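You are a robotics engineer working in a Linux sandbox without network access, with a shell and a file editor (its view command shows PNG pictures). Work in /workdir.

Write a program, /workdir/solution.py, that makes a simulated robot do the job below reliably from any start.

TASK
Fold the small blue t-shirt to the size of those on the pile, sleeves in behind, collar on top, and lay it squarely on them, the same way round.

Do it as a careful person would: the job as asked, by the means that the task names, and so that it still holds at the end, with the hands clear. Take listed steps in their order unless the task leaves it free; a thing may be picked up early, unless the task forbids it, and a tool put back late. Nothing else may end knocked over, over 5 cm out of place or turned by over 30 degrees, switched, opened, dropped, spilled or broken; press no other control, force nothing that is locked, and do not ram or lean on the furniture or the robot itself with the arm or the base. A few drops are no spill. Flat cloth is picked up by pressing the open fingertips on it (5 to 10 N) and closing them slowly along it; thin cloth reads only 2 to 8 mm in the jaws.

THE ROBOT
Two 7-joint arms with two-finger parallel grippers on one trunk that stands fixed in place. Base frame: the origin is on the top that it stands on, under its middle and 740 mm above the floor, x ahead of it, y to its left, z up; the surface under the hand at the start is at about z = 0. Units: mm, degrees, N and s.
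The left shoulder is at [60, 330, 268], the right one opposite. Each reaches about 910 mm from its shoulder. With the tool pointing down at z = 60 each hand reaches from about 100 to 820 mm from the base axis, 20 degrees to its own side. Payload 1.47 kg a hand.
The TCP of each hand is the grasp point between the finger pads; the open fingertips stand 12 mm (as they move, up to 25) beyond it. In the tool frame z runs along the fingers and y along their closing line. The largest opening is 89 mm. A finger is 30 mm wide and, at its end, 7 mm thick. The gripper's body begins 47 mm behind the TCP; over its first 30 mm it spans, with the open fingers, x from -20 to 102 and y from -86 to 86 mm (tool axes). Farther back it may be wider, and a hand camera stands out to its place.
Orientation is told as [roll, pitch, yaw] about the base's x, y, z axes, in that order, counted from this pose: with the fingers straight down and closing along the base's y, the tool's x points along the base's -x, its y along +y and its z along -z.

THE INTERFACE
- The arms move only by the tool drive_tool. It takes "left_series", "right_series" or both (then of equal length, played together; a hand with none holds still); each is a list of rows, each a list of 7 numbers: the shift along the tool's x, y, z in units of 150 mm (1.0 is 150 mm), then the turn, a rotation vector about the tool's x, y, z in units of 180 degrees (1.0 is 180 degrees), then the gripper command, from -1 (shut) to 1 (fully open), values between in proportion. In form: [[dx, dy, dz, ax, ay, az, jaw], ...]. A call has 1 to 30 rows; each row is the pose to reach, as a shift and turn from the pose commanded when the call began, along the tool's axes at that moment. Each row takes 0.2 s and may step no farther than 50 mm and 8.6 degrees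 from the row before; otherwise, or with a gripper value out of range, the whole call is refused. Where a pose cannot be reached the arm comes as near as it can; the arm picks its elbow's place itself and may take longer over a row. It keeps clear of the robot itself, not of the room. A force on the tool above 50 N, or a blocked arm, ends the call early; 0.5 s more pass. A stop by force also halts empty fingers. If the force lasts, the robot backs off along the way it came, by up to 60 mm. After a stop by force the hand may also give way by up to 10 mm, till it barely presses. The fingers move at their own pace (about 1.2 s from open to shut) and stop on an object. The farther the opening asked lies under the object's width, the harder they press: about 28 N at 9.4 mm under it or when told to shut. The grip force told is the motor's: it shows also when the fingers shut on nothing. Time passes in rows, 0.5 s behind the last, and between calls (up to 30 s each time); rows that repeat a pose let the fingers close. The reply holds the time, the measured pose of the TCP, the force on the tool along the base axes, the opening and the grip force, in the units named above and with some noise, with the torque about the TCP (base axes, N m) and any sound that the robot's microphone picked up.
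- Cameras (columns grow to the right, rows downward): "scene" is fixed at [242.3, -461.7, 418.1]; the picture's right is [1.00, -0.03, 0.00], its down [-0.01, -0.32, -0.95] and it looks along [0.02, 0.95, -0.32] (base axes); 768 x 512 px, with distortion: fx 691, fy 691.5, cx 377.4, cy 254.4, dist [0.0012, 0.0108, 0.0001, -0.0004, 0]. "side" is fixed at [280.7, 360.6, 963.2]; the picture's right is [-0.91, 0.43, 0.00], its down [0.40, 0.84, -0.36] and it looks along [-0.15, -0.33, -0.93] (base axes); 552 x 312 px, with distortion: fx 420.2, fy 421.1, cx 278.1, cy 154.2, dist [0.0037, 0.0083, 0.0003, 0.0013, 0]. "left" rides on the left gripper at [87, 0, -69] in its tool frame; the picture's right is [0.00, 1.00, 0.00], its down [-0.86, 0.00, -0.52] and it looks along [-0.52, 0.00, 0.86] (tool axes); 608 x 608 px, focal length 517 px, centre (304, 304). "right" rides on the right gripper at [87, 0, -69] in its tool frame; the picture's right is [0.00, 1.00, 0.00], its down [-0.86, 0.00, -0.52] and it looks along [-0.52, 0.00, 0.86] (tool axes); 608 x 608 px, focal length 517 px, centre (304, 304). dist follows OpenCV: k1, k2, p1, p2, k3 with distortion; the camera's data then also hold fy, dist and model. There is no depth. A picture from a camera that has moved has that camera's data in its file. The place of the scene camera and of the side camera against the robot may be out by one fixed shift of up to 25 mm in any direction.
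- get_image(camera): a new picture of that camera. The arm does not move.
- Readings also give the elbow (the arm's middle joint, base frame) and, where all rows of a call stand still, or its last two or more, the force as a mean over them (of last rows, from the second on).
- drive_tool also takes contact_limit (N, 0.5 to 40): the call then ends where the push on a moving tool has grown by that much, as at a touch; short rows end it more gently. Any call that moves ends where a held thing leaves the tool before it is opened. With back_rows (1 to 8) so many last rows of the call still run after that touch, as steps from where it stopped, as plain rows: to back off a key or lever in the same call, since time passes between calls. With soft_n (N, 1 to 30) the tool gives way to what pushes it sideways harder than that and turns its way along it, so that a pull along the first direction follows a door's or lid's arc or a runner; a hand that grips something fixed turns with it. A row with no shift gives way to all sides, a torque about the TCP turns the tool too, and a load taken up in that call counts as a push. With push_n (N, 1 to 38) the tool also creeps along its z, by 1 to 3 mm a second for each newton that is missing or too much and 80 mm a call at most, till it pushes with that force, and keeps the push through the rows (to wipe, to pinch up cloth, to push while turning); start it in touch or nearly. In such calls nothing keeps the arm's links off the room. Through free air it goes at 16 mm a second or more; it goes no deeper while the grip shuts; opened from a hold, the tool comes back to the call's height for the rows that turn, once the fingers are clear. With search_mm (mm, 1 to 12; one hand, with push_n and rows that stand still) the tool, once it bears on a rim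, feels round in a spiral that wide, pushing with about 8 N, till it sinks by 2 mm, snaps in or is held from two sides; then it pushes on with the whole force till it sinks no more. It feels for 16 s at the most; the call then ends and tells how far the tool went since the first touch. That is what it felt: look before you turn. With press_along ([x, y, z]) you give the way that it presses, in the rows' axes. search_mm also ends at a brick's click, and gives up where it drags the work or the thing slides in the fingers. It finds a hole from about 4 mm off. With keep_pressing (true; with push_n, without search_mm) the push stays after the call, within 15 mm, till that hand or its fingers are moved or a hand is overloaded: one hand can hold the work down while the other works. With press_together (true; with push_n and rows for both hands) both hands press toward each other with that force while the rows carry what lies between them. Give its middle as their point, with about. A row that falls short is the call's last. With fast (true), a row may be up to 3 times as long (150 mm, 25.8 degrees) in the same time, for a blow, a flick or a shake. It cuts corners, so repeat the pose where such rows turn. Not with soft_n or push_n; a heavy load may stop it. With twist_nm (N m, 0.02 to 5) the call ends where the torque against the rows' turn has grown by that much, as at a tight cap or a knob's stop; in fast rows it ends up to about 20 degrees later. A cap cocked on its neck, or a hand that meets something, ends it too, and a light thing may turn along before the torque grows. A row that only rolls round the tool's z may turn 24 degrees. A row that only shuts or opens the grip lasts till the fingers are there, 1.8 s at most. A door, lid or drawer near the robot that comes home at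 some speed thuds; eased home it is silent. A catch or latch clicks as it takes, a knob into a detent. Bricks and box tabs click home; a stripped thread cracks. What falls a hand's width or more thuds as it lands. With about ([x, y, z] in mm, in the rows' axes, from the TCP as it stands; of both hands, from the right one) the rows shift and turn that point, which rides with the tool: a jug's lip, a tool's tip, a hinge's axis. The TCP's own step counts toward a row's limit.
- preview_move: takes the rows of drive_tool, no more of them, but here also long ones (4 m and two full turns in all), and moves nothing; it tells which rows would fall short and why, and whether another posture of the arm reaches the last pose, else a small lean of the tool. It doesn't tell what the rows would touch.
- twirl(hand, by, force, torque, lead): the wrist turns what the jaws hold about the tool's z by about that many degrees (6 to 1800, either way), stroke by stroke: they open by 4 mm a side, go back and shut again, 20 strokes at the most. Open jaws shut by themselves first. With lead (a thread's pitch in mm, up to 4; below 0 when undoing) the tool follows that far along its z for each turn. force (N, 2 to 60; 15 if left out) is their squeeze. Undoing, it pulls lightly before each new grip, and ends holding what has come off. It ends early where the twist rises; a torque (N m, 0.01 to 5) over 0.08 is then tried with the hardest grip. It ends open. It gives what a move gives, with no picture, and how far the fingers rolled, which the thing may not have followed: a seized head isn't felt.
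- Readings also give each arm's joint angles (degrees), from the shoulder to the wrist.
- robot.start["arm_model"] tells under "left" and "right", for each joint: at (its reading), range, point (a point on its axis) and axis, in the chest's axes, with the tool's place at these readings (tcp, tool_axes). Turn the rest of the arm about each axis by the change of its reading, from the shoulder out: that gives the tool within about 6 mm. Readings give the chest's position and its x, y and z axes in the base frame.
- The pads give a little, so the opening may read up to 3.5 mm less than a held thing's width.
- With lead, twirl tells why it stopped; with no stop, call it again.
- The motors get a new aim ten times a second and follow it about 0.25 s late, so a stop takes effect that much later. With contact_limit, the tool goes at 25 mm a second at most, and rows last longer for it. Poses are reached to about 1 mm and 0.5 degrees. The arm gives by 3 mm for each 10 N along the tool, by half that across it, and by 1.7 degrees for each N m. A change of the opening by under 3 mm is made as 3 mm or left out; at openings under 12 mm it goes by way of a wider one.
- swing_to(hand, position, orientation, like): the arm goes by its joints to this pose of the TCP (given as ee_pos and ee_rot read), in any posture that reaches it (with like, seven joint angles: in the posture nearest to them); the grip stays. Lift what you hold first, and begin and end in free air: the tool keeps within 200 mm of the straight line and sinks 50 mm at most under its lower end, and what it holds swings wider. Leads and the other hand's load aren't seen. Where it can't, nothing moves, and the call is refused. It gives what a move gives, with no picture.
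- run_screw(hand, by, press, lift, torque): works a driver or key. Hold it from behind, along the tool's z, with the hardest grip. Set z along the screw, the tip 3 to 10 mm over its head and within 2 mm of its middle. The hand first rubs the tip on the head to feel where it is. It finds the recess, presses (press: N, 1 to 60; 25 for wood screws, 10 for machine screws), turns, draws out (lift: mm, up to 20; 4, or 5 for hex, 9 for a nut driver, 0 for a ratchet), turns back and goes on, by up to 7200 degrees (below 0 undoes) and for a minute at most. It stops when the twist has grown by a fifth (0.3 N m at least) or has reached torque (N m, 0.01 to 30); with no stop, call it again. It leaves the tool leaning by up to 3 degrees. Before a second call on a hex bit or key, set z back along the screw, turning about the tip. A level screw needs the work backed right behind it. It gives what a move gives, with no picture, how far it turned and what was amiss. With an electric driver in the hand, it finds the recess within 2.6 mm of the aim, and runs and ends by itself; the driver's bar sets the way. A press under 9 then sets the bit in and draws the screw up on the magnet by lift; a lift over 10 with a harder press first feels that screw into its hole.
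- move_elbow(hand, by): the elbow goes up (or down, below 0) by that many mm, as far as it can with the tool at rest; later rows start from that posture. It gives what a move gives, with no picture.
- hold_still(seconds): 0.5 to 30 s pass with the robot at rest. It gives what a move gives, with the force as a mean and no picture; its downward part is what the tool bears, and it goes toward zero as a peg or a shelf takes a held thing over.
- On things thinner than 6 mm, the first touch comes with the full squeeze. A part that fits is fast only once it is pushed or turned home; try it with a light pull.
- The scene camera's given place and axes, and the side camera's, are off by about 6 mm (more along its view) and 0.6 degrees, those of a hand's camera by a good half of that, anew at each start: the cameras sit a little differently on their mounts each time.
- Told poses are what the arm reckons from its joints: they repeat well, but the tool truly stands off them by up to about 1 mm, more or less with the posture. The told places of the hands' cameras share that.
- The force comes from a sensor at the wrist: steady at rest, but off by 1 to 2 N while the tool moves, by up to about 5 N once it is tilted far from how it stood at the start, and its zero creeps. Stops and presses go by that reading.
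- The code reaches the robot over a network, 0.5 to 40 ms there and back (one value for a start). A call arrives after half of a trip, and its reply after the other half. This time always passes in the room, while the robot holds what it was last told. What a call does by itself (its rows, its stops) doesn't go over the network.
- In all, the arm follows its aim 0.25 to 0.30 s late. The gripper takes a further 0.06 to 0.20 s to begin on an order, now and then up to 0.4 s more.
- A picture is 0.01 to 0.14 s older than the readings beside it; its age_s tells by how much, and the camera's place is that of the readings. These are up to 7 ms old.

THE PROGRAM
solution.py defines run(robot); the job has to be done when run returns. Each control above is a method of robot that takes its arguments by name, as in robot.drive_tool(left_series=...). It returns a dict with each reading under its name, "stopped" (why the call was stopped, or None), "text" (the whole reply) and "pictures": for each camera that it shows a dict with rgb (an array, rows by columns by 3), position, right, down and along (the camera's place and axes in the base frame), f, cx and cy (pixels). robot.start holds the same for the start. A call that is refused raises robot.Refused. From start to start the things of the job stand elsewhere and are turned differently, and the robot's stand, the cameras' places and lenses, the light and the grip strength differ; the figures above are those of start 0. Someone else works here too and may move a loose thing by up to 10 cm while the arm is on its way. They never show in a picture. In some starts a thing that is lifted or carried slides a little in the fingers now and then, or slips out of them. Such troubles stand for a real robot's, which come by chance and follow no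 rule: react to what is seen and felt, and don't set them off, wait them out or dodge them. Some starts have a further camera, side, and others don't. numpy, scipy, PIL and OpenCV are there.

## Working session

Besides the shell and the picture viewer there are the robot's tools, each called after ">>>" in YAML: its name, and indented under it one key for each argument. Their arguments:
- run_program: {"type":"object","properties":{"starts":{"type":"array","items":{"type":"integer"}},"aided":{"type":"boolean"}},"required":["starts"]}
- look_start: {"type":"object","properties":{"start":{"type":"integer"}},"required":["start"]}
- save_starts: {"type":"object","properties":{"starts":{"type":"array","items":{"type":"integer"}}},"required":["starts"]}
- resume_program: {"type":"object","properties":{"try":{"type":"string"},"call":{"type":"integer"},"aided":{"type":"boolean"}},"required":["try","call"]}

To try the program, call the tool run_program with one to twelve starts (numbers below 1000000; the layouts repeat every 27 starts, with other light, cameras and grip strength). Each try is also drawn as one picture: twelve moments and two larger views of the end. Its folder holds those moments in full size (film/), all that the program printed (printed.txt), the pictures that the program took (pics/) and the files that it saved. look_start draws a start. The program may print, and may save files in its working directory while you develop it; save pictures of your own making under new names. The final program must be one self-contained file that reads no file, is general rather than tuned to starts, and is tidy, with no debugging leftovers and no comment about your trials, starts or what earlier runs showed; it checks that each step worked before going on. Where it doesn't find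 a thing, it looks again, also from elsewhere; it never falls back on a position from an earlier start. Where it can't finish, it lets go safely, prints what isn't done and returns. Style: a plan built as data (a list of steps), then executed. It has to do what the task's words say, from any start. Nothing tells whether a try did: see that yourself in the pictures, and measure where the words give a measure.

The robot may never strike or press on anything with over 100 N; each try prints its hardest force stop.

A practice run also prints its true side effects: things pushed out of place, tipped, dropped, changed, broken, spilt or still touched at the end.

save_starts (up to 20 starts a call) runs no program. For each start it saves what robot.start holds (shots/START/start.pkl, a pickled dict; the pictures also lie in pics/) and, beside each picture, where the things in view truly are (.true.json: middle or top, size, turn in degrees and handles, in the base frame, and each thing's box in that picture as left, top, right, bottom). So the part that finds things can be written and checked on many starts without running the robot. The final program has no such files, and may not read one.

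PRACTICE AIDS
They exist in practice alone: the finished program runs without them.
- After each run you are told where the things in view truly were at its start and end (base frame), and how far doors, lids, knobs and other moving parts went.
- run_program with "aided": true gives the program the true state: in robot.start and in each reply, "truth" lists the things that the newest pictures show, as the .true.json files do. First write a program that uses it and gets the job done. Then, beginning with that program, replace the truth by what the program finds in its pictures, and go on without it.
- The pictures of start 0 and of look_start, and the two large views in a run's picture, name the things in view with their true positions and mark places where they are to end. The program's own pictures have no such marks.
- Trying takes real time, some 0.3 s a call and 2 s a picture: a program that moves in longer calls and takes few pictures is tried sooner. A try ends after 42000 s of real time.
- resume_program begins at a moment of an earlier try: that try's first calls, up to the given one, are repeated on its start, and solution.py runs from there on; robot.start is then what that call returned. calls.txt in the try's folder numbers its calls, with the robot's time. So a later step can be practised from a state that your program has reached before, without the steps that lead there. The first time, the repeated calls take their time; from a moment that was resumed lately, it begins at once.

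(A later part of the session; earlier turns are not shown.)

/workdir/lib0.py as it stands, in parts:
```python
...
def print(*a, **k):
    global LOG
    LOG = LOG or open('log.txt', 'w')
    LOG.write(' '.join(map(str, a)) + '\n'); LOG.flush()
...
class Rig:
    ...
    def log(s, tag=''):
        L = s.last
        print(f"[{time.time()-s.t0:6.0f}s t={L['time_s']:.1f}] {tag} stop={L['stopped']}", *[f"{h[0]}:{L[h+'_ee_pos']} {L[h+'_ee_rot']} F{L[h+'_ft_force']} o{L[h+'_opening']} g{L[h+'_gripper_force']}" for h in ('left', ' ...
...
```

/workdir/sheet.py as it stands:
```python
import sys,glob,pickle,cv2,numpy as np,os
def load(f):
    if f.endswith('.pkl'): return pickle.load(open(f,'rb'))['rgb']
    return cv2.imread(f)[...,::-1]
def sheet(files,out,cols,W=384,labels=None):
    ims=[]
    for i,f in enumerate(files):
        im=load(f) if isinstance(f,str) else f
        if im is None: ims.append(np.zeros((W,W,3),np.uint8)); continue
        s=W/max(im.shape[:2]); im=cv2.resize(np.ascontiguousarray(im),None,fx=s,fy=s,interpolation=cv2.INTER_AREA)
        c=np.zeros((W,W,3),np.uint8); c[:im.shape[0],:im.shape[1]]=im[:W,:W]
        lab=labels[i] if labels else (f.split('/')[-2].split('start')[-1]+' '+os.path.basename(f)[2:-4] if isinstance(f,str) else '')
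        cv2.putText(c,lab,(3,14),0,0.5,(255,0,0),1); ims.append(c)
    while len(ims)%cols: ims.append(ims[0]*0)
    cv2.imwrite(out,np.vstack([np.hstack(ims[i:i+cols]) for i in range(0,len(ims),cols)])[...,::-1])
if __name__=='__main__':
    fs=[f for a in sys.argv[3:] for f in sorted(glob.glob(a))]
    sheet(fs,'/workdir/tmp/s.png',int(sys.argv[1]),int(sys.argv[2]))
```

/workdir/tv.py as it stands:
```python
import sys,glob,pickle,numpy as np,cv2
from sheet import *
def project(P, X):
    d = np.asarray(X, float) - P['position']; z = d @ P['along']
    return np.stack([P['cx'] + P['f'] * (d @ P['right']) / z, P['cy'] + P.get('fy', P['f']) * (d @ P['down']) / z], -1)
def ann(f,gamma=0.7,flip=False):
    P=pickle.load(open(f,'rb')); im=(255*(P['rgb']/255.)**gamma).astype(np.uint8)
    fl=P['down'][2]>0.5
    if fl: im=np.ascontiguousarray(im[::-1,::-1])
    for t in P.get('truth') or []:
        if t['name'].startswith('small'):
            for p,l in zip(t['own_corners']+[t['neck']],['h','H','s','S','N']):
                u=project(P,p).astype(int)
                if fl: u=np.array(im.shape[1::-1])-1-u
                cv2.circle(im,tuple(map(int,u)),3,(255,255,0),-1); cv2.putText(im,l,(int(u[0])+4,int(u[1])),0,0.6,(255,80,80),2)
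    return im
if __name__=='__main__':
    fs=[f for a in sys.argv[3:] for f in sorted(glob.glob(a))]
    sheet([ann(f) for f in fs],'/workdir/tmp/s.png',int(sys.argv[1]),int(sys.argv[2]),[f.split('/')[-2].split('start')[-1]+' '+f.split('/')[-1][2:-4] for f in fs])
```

View /workdir/tmp/s1.png

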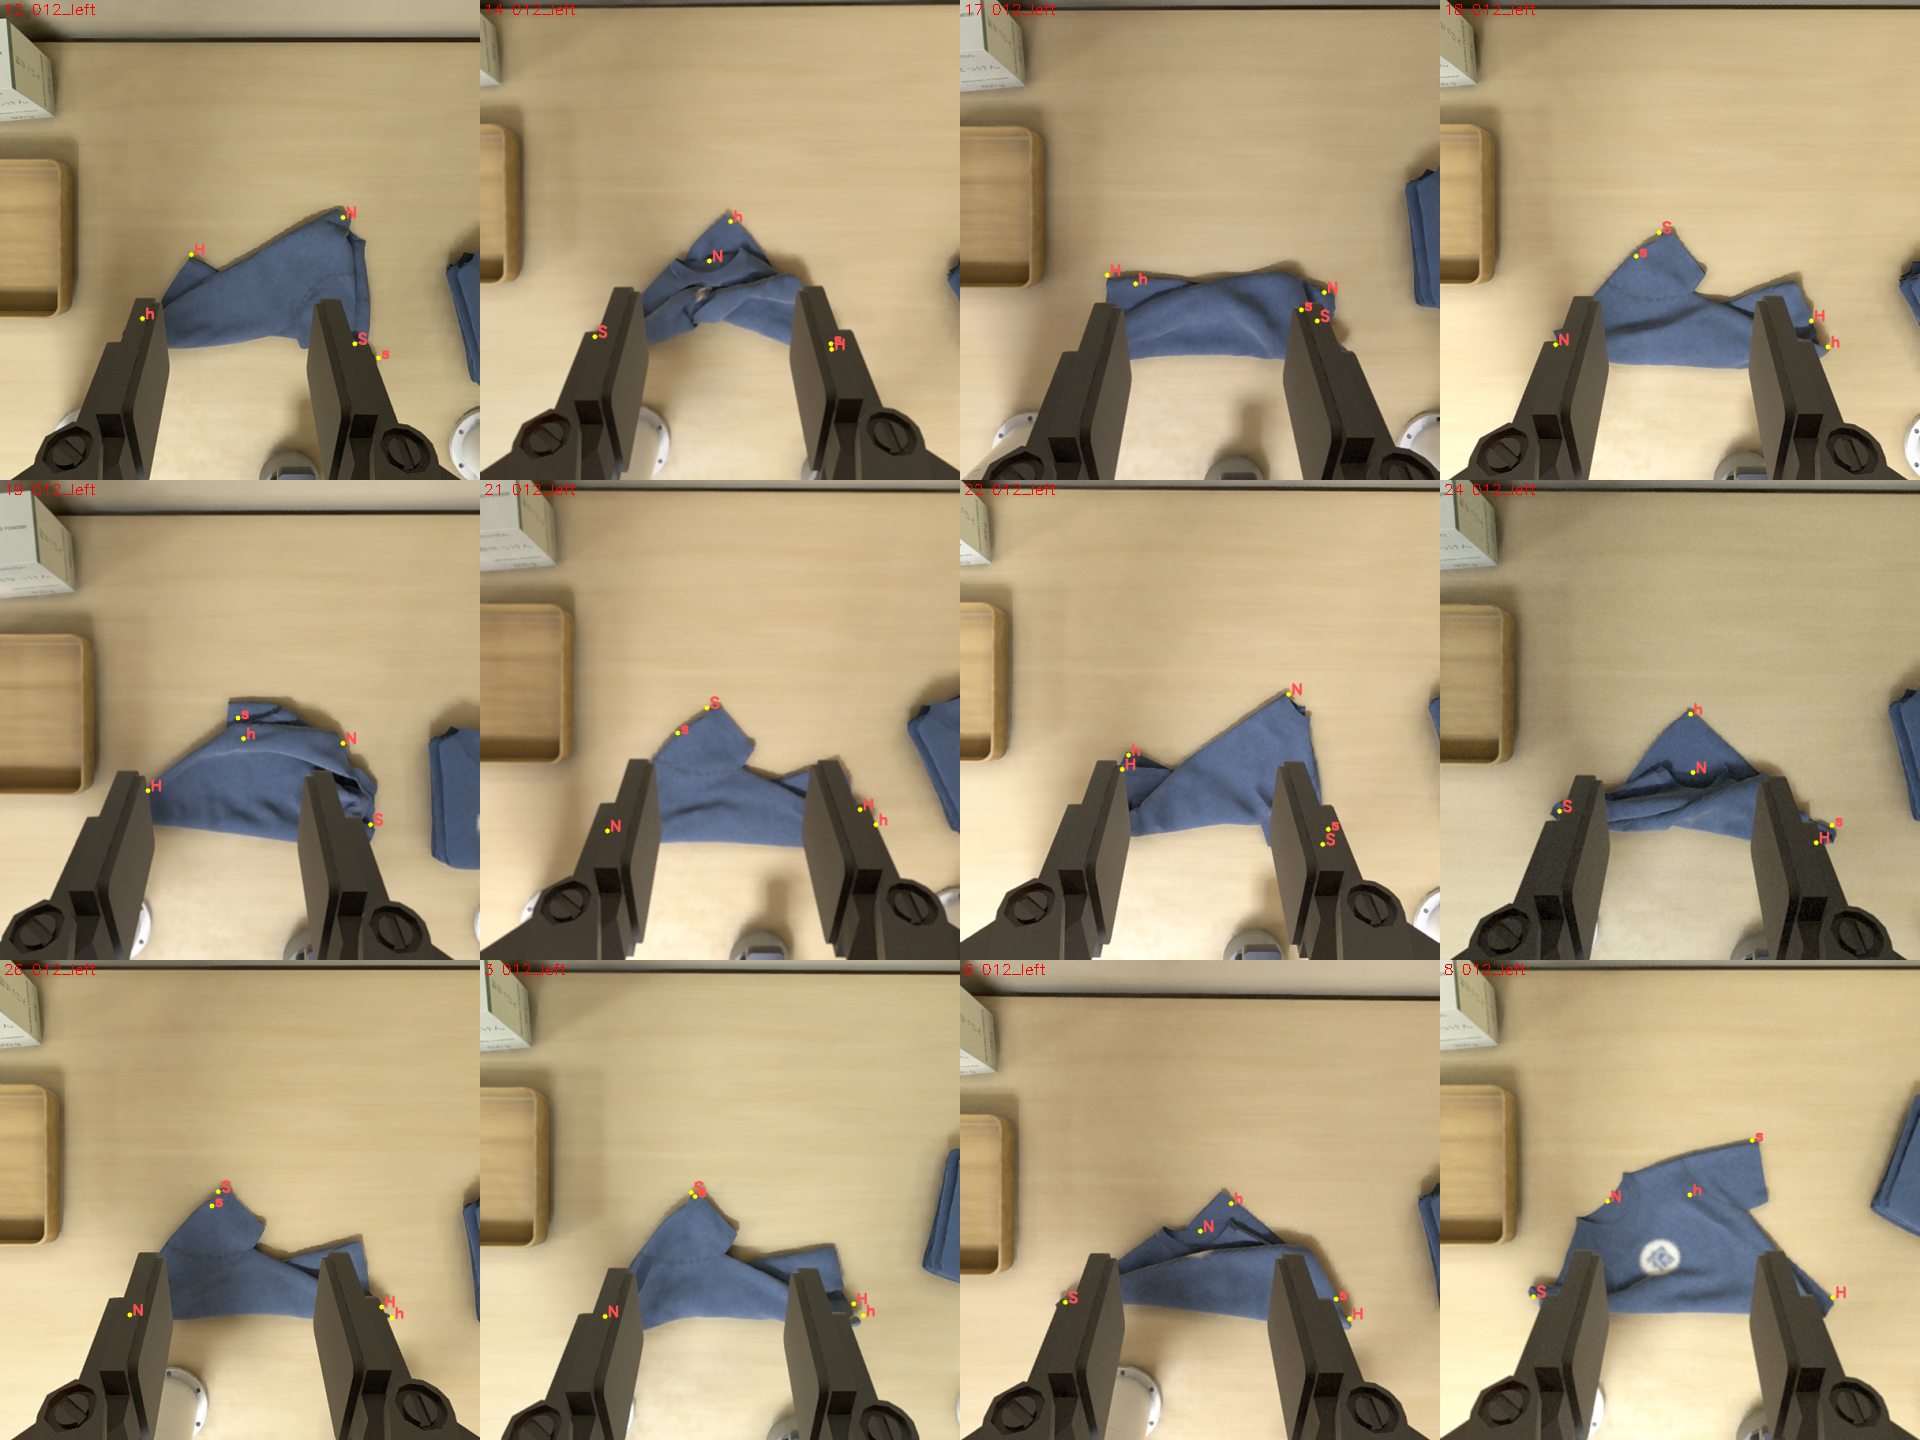

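View /workdir/tmp/s2.png

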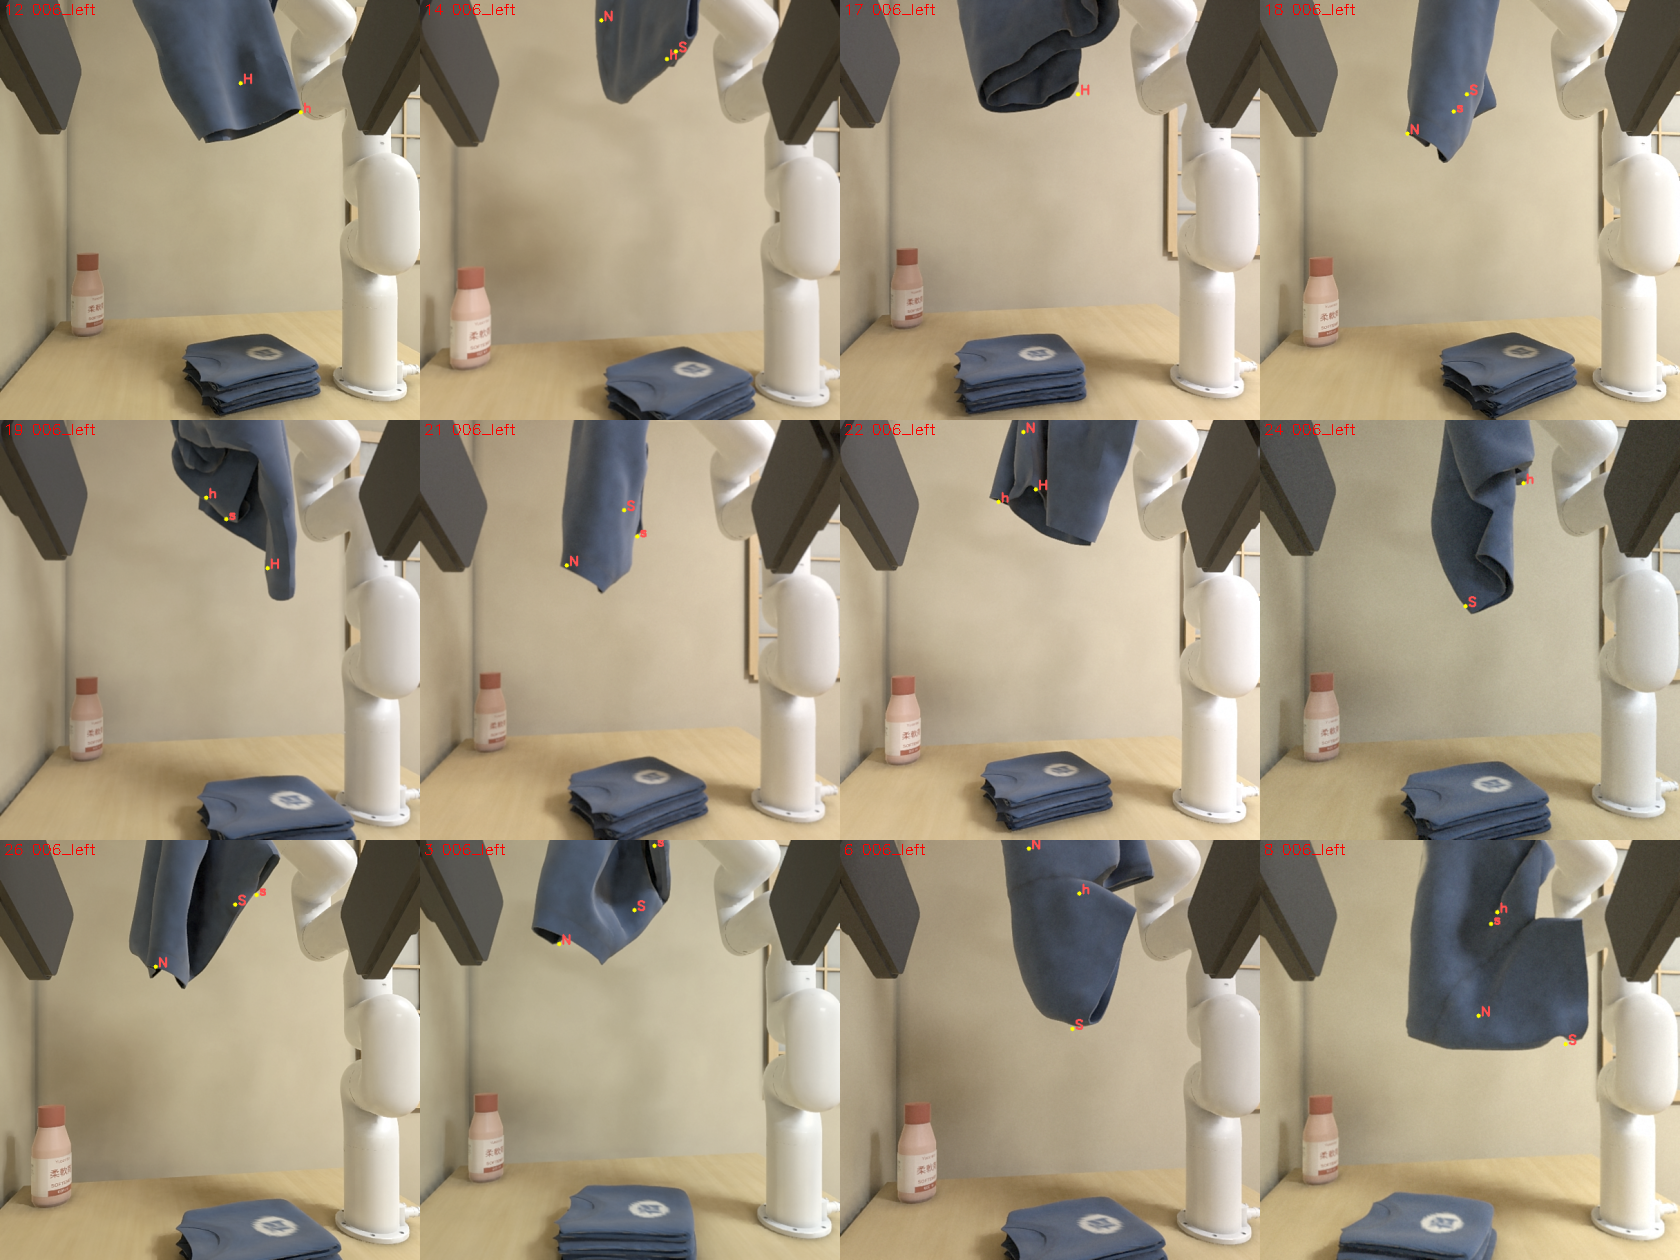

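```bash
cd /workdir; cat > summ.py <<'EOF'
import sys,re,glob
for f in sorted(glob.glob(sys.argv[1]+'/log.txt')):
    t0=0;out=[]
    for l in open(f):
        m=re.match(r'\[\s*(\d+)s t=([\d.]+)\] (\S+) stop=(.*?) l:.* o([\d.]+) g([\d.-]+) r:.* o([\d.]+) g([\d.-]+)',l)
        if m:
            t=float(m[2]); s=f"{m[3]}:{t-t0:.1f}"; t0=t
            if m[4]!='None': s+='!'
            if m[3] in sys.argv[2:]: s+=f"({m[5]}/{m[6]} {m[7]}/{m[8]})"
            out.append(s); real=m[1]
        elif l.startswith('LEN'): out.append(l.strip()[:7])
    print(f.split('/')[1][4:],real,' '.join(out[2:]))
EOF
python3 summ.py 'runs/006_*' shut grab stretch; grep -h 'stretch stop' runs/006_start{8,12,18,6}/log.txt | cut -c1-420; python3 - <<'EOF'
import pickle,numpy as np,cv2
P=pickle.load(open('/workdir/runs/006_start8/v_012_left.pkl','rb'))
from tv import project
xs=np.arange(600,150,-0.5); ys=np.arange(450,-200,-0.5)
X=np.stack(np.meshgrid(xs,ys,[4],indexing='ij'),-1)[:,:,0]
uv=project(P,X).astype(np.float32)
im=cv2.remap(P['rgb'],uv[...,0],uv[...,1],cv2.INTER_CUBIC)
im=(255*(im/255.)**0.6).astype(np.uint8)
cv2.imwrite('/workdir/tmp/s.png',im[...,::-1])
EOF
```

```text
start12 1557 above:1.6 down:2.0 shut:2.4(7.5/16.5 88.8/0.1) lift:4.1 view2:1.6 pre:1.4 grab:4.9(6.3/13.8 2.7/28.2) swap:1.6 lift:5.0 view2:1.5 pre:1.2 grab:7.7(6.0/13.5 2.7/28.0) LEN 340 spread:2.4 stretch:2.6(6.0/13.2 2.7/27.3) lay:4.1 release:2.4 look:2.9
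start14 1708 above:1.3 down:1.1 shut:5.5(3.5/8.7 88.9/0.0) lift:4.1 view2:1.6 pre:1.3 grab:4.8(2.7/5.6 3.1/28.1) swap:1.7 lift:4.3 view2:1.6 pre:1.2 grab:5.4(2.3/27.7 3.1/27.9) LEN 281 spread:2.3 stretch:2.5(2.3/27.9 3.1/28.3) lay:4.6 release:2.3 look:3.1
start17 1858 above:1.3 down:1.2 shut:5.6(6.4/11.9 88.8/0.1) lift:4.1 view2:1.6 pre:1.3 grab:5.3(5.1/20.5 4.8/20.8) swap:1.9 lift:4.4 view2:1.4 pre:2.1 grab:8.2(2.9/7.8 4.8/20.9) LEN 311 spread:2.5 stretch:2.6(2.9/7.8 4.8/21.0) lay:4.0 release:2.5 look:3.1
start18 1620 above:1.6 down:1.2 shut:2.3(8.2/17.5 88.9/0.1) lift:4.0 view2:1.4 pre:1.2 grab:5.3(6.6/14.5 5.1/14.6) swap:1.4 lift:4.3 view2:1.5 pre:1.3 grab:7.4(3.9/8.3 5.1/14.8) LEN 356 spread:3.1 stretch:2.8(3.9/8.6 5.1/14.5) lay:4.3 release:3.2 look:3.0
start19 1458 above:1.4 down:1.9 shut:5.6(2.9/5.3 89.0/0.1) lift:3.9 view2:1.5 pre:1.4 grab:5.3(2.6/3.9 3.2/27.4) swap:2.4 lift:4.4 view2:1.6 pre:1.3 grab:4.0(2.6/27.7 3.2/28.5) LEN 368 spread:3.0 stretch:3.3(2.6/26.9 3.2/27.6) lay:4.6 release:2.4 look:2.9
start21 1653 above:1.4 down:1.1 shut:2.0(7.2/17.5 88.8/0.0) lift:4.0 view2:1.4 pre:1.3 grab:5.2(6.8/15.6 4.8/27.9) swap:1.4 lift:4.4 view2:1.6 pre:2.0 grab:6.1(3.2/27.8 4.8/28.2) LEN 362 spread:3.0 stretch:2.6(3.2/28.0 4.8/28.1) lay:5.3 release:2.5 look:3.0
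start22 1740 above:1.3 down:1.8 shut:1.9(4.8/18.0 88.7/0.0) lift:4.0 view2:1.6 pre:1.2 grab:7.5(4.4/16.9 4.8/4.9) swap:1.4 lift:4.4 view2:1.6 pre:1.2 grab:5.2(4.4/27.7 4.8/5.6) LEN 308 spread:2.6 stretch:2.5(4.4/28.3 4.8/5.0) lay:4.3 release:2.6 look:3.0
start24 1764 above:1.5 down:1.2 shut:2.0(8.0/26.0 88.8/0.0) lift:3.9 view2:1.6 pre:1.3 grab:4.7(7.6/25.2 3.6/27.5) swap:1.9 lift:4.2 view2:1.6 pre:1.2 grab:7.5(4.0/10.8 3.6/27.7) LEN 374 spread:3.2 stretch:2.6(4.0/11.0 3.2/27.6) lay:5.4 release:2.7 look:3.0
start26 1815 above:1.6 down:1.1 shut:2.7(10.1/27.5 88.9/0.0) lift:3.9 view2:1.4 pre:1.4 grab:4.8(9.1/25.1 3.8/28.1) swap:1.5 lift:4.3 view2:1.6 pre:2.0 grab:8.4(3.8/7.6 3.8/28.0) LEN 331 spread:3.2 stretch:3.3(3.8/7.6 3.8/28.0) lay:4.2 release:2.5 look:3.7
start3 1727 above:1.5 down:1.4 shut:2.1(8.4/27.7 88.8/0.0) lift:4.0 view2:1.5 pre:1.5 grab:5.1(8.1/27.4 3.9/28.0) swap:1.4 lift:4.4 view2:1.5 pre:1.2 grab:4.5(3.9/27.6 3.9/28.2) LEN 321 spread:3.0 stretch:3.4(3.9/27.9 3.9/28.2) lay:4.6 release:2.5 look:3.1
start6 1825 above:2.2 down:1.1 shut:5.6(7.2/11.5 88.7/0.1) lift:3.9 view2:1.4 pre:1.3 grab:7.4(6.1/8.8 4.4/9.5) swap:1.8 lift:4.3 view2:1.6 pre:1.2 grab:7.5(2.9/11.7 4.4/10.0) LEN 383 spread:3.1 stretch:3.4(2.9/12.2 4.4/8.9) lay:4.0 release:2.3 look:3.8
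start8 1502 above:1.3 down:1.2 shut:2.6(4.9/27.8 88.8/0.1) lift:4.1 view2:1.5 pre:1.3 grab:7.5(4.3/28.1 2.7/4.9) swap:1.7 lift:4.4 view2:1.5 pre:1.2 grab:5.4(2.4/27.6 2.7/5.4) LEN 388 spread:2.6 stretch:2.6(2.4/27.9 2.7/5.3) lay:4.5 release:2.4 look:2.9
[  1280s t=49.8] stretch stop=None l:[620.1, 340.5, 449.3] [4.0, -10.1, -91.1] F[0.0, -0.5, -0.3] o2.4 g27.9 r:[619.7, -97.1, 449.3] [-11.1, -15.3, 92.7] F[0.2, 0.6, -0.5] o2.7 g5.3
[  1359s t=50.9] stretch stop=None l:[572.0, 257.2, 449.1] [-0.2, -10.0, -89.5] F[0.1, -0.5, 0.1] o6.0 g13.2 r:[573.7, -131.8, 449.2] [-1.7, -11.0, 90.6] F[-0.1, 0.1, -0.5] o2.7 g27.3
[  1415s t=50.2] stretch stop=None l:[619.7, 286.9, 449.0] [4.0, -10.9, -90.9] F[-0.1, -1.0, -0.7] o3.9 g8.6 r:[620.0, -118.3, 448.9] [-9.4, -13.8, 91.9] F[-0.3, 0.9, -0.1] o5.1 g14.5
[  1676s t=53.8] stretch stop=None l:[573.3, 405.9, 448.8] [-0.1, -9.9, -89.9] F[-0.3, -0.7, -0.2] o2.9 g12.2 r:[573.7, -27.3, 448.9] [-8.5, -15.1, 92.1] F[0.2, 0.7, -0.4] o4.4 g8.9
```

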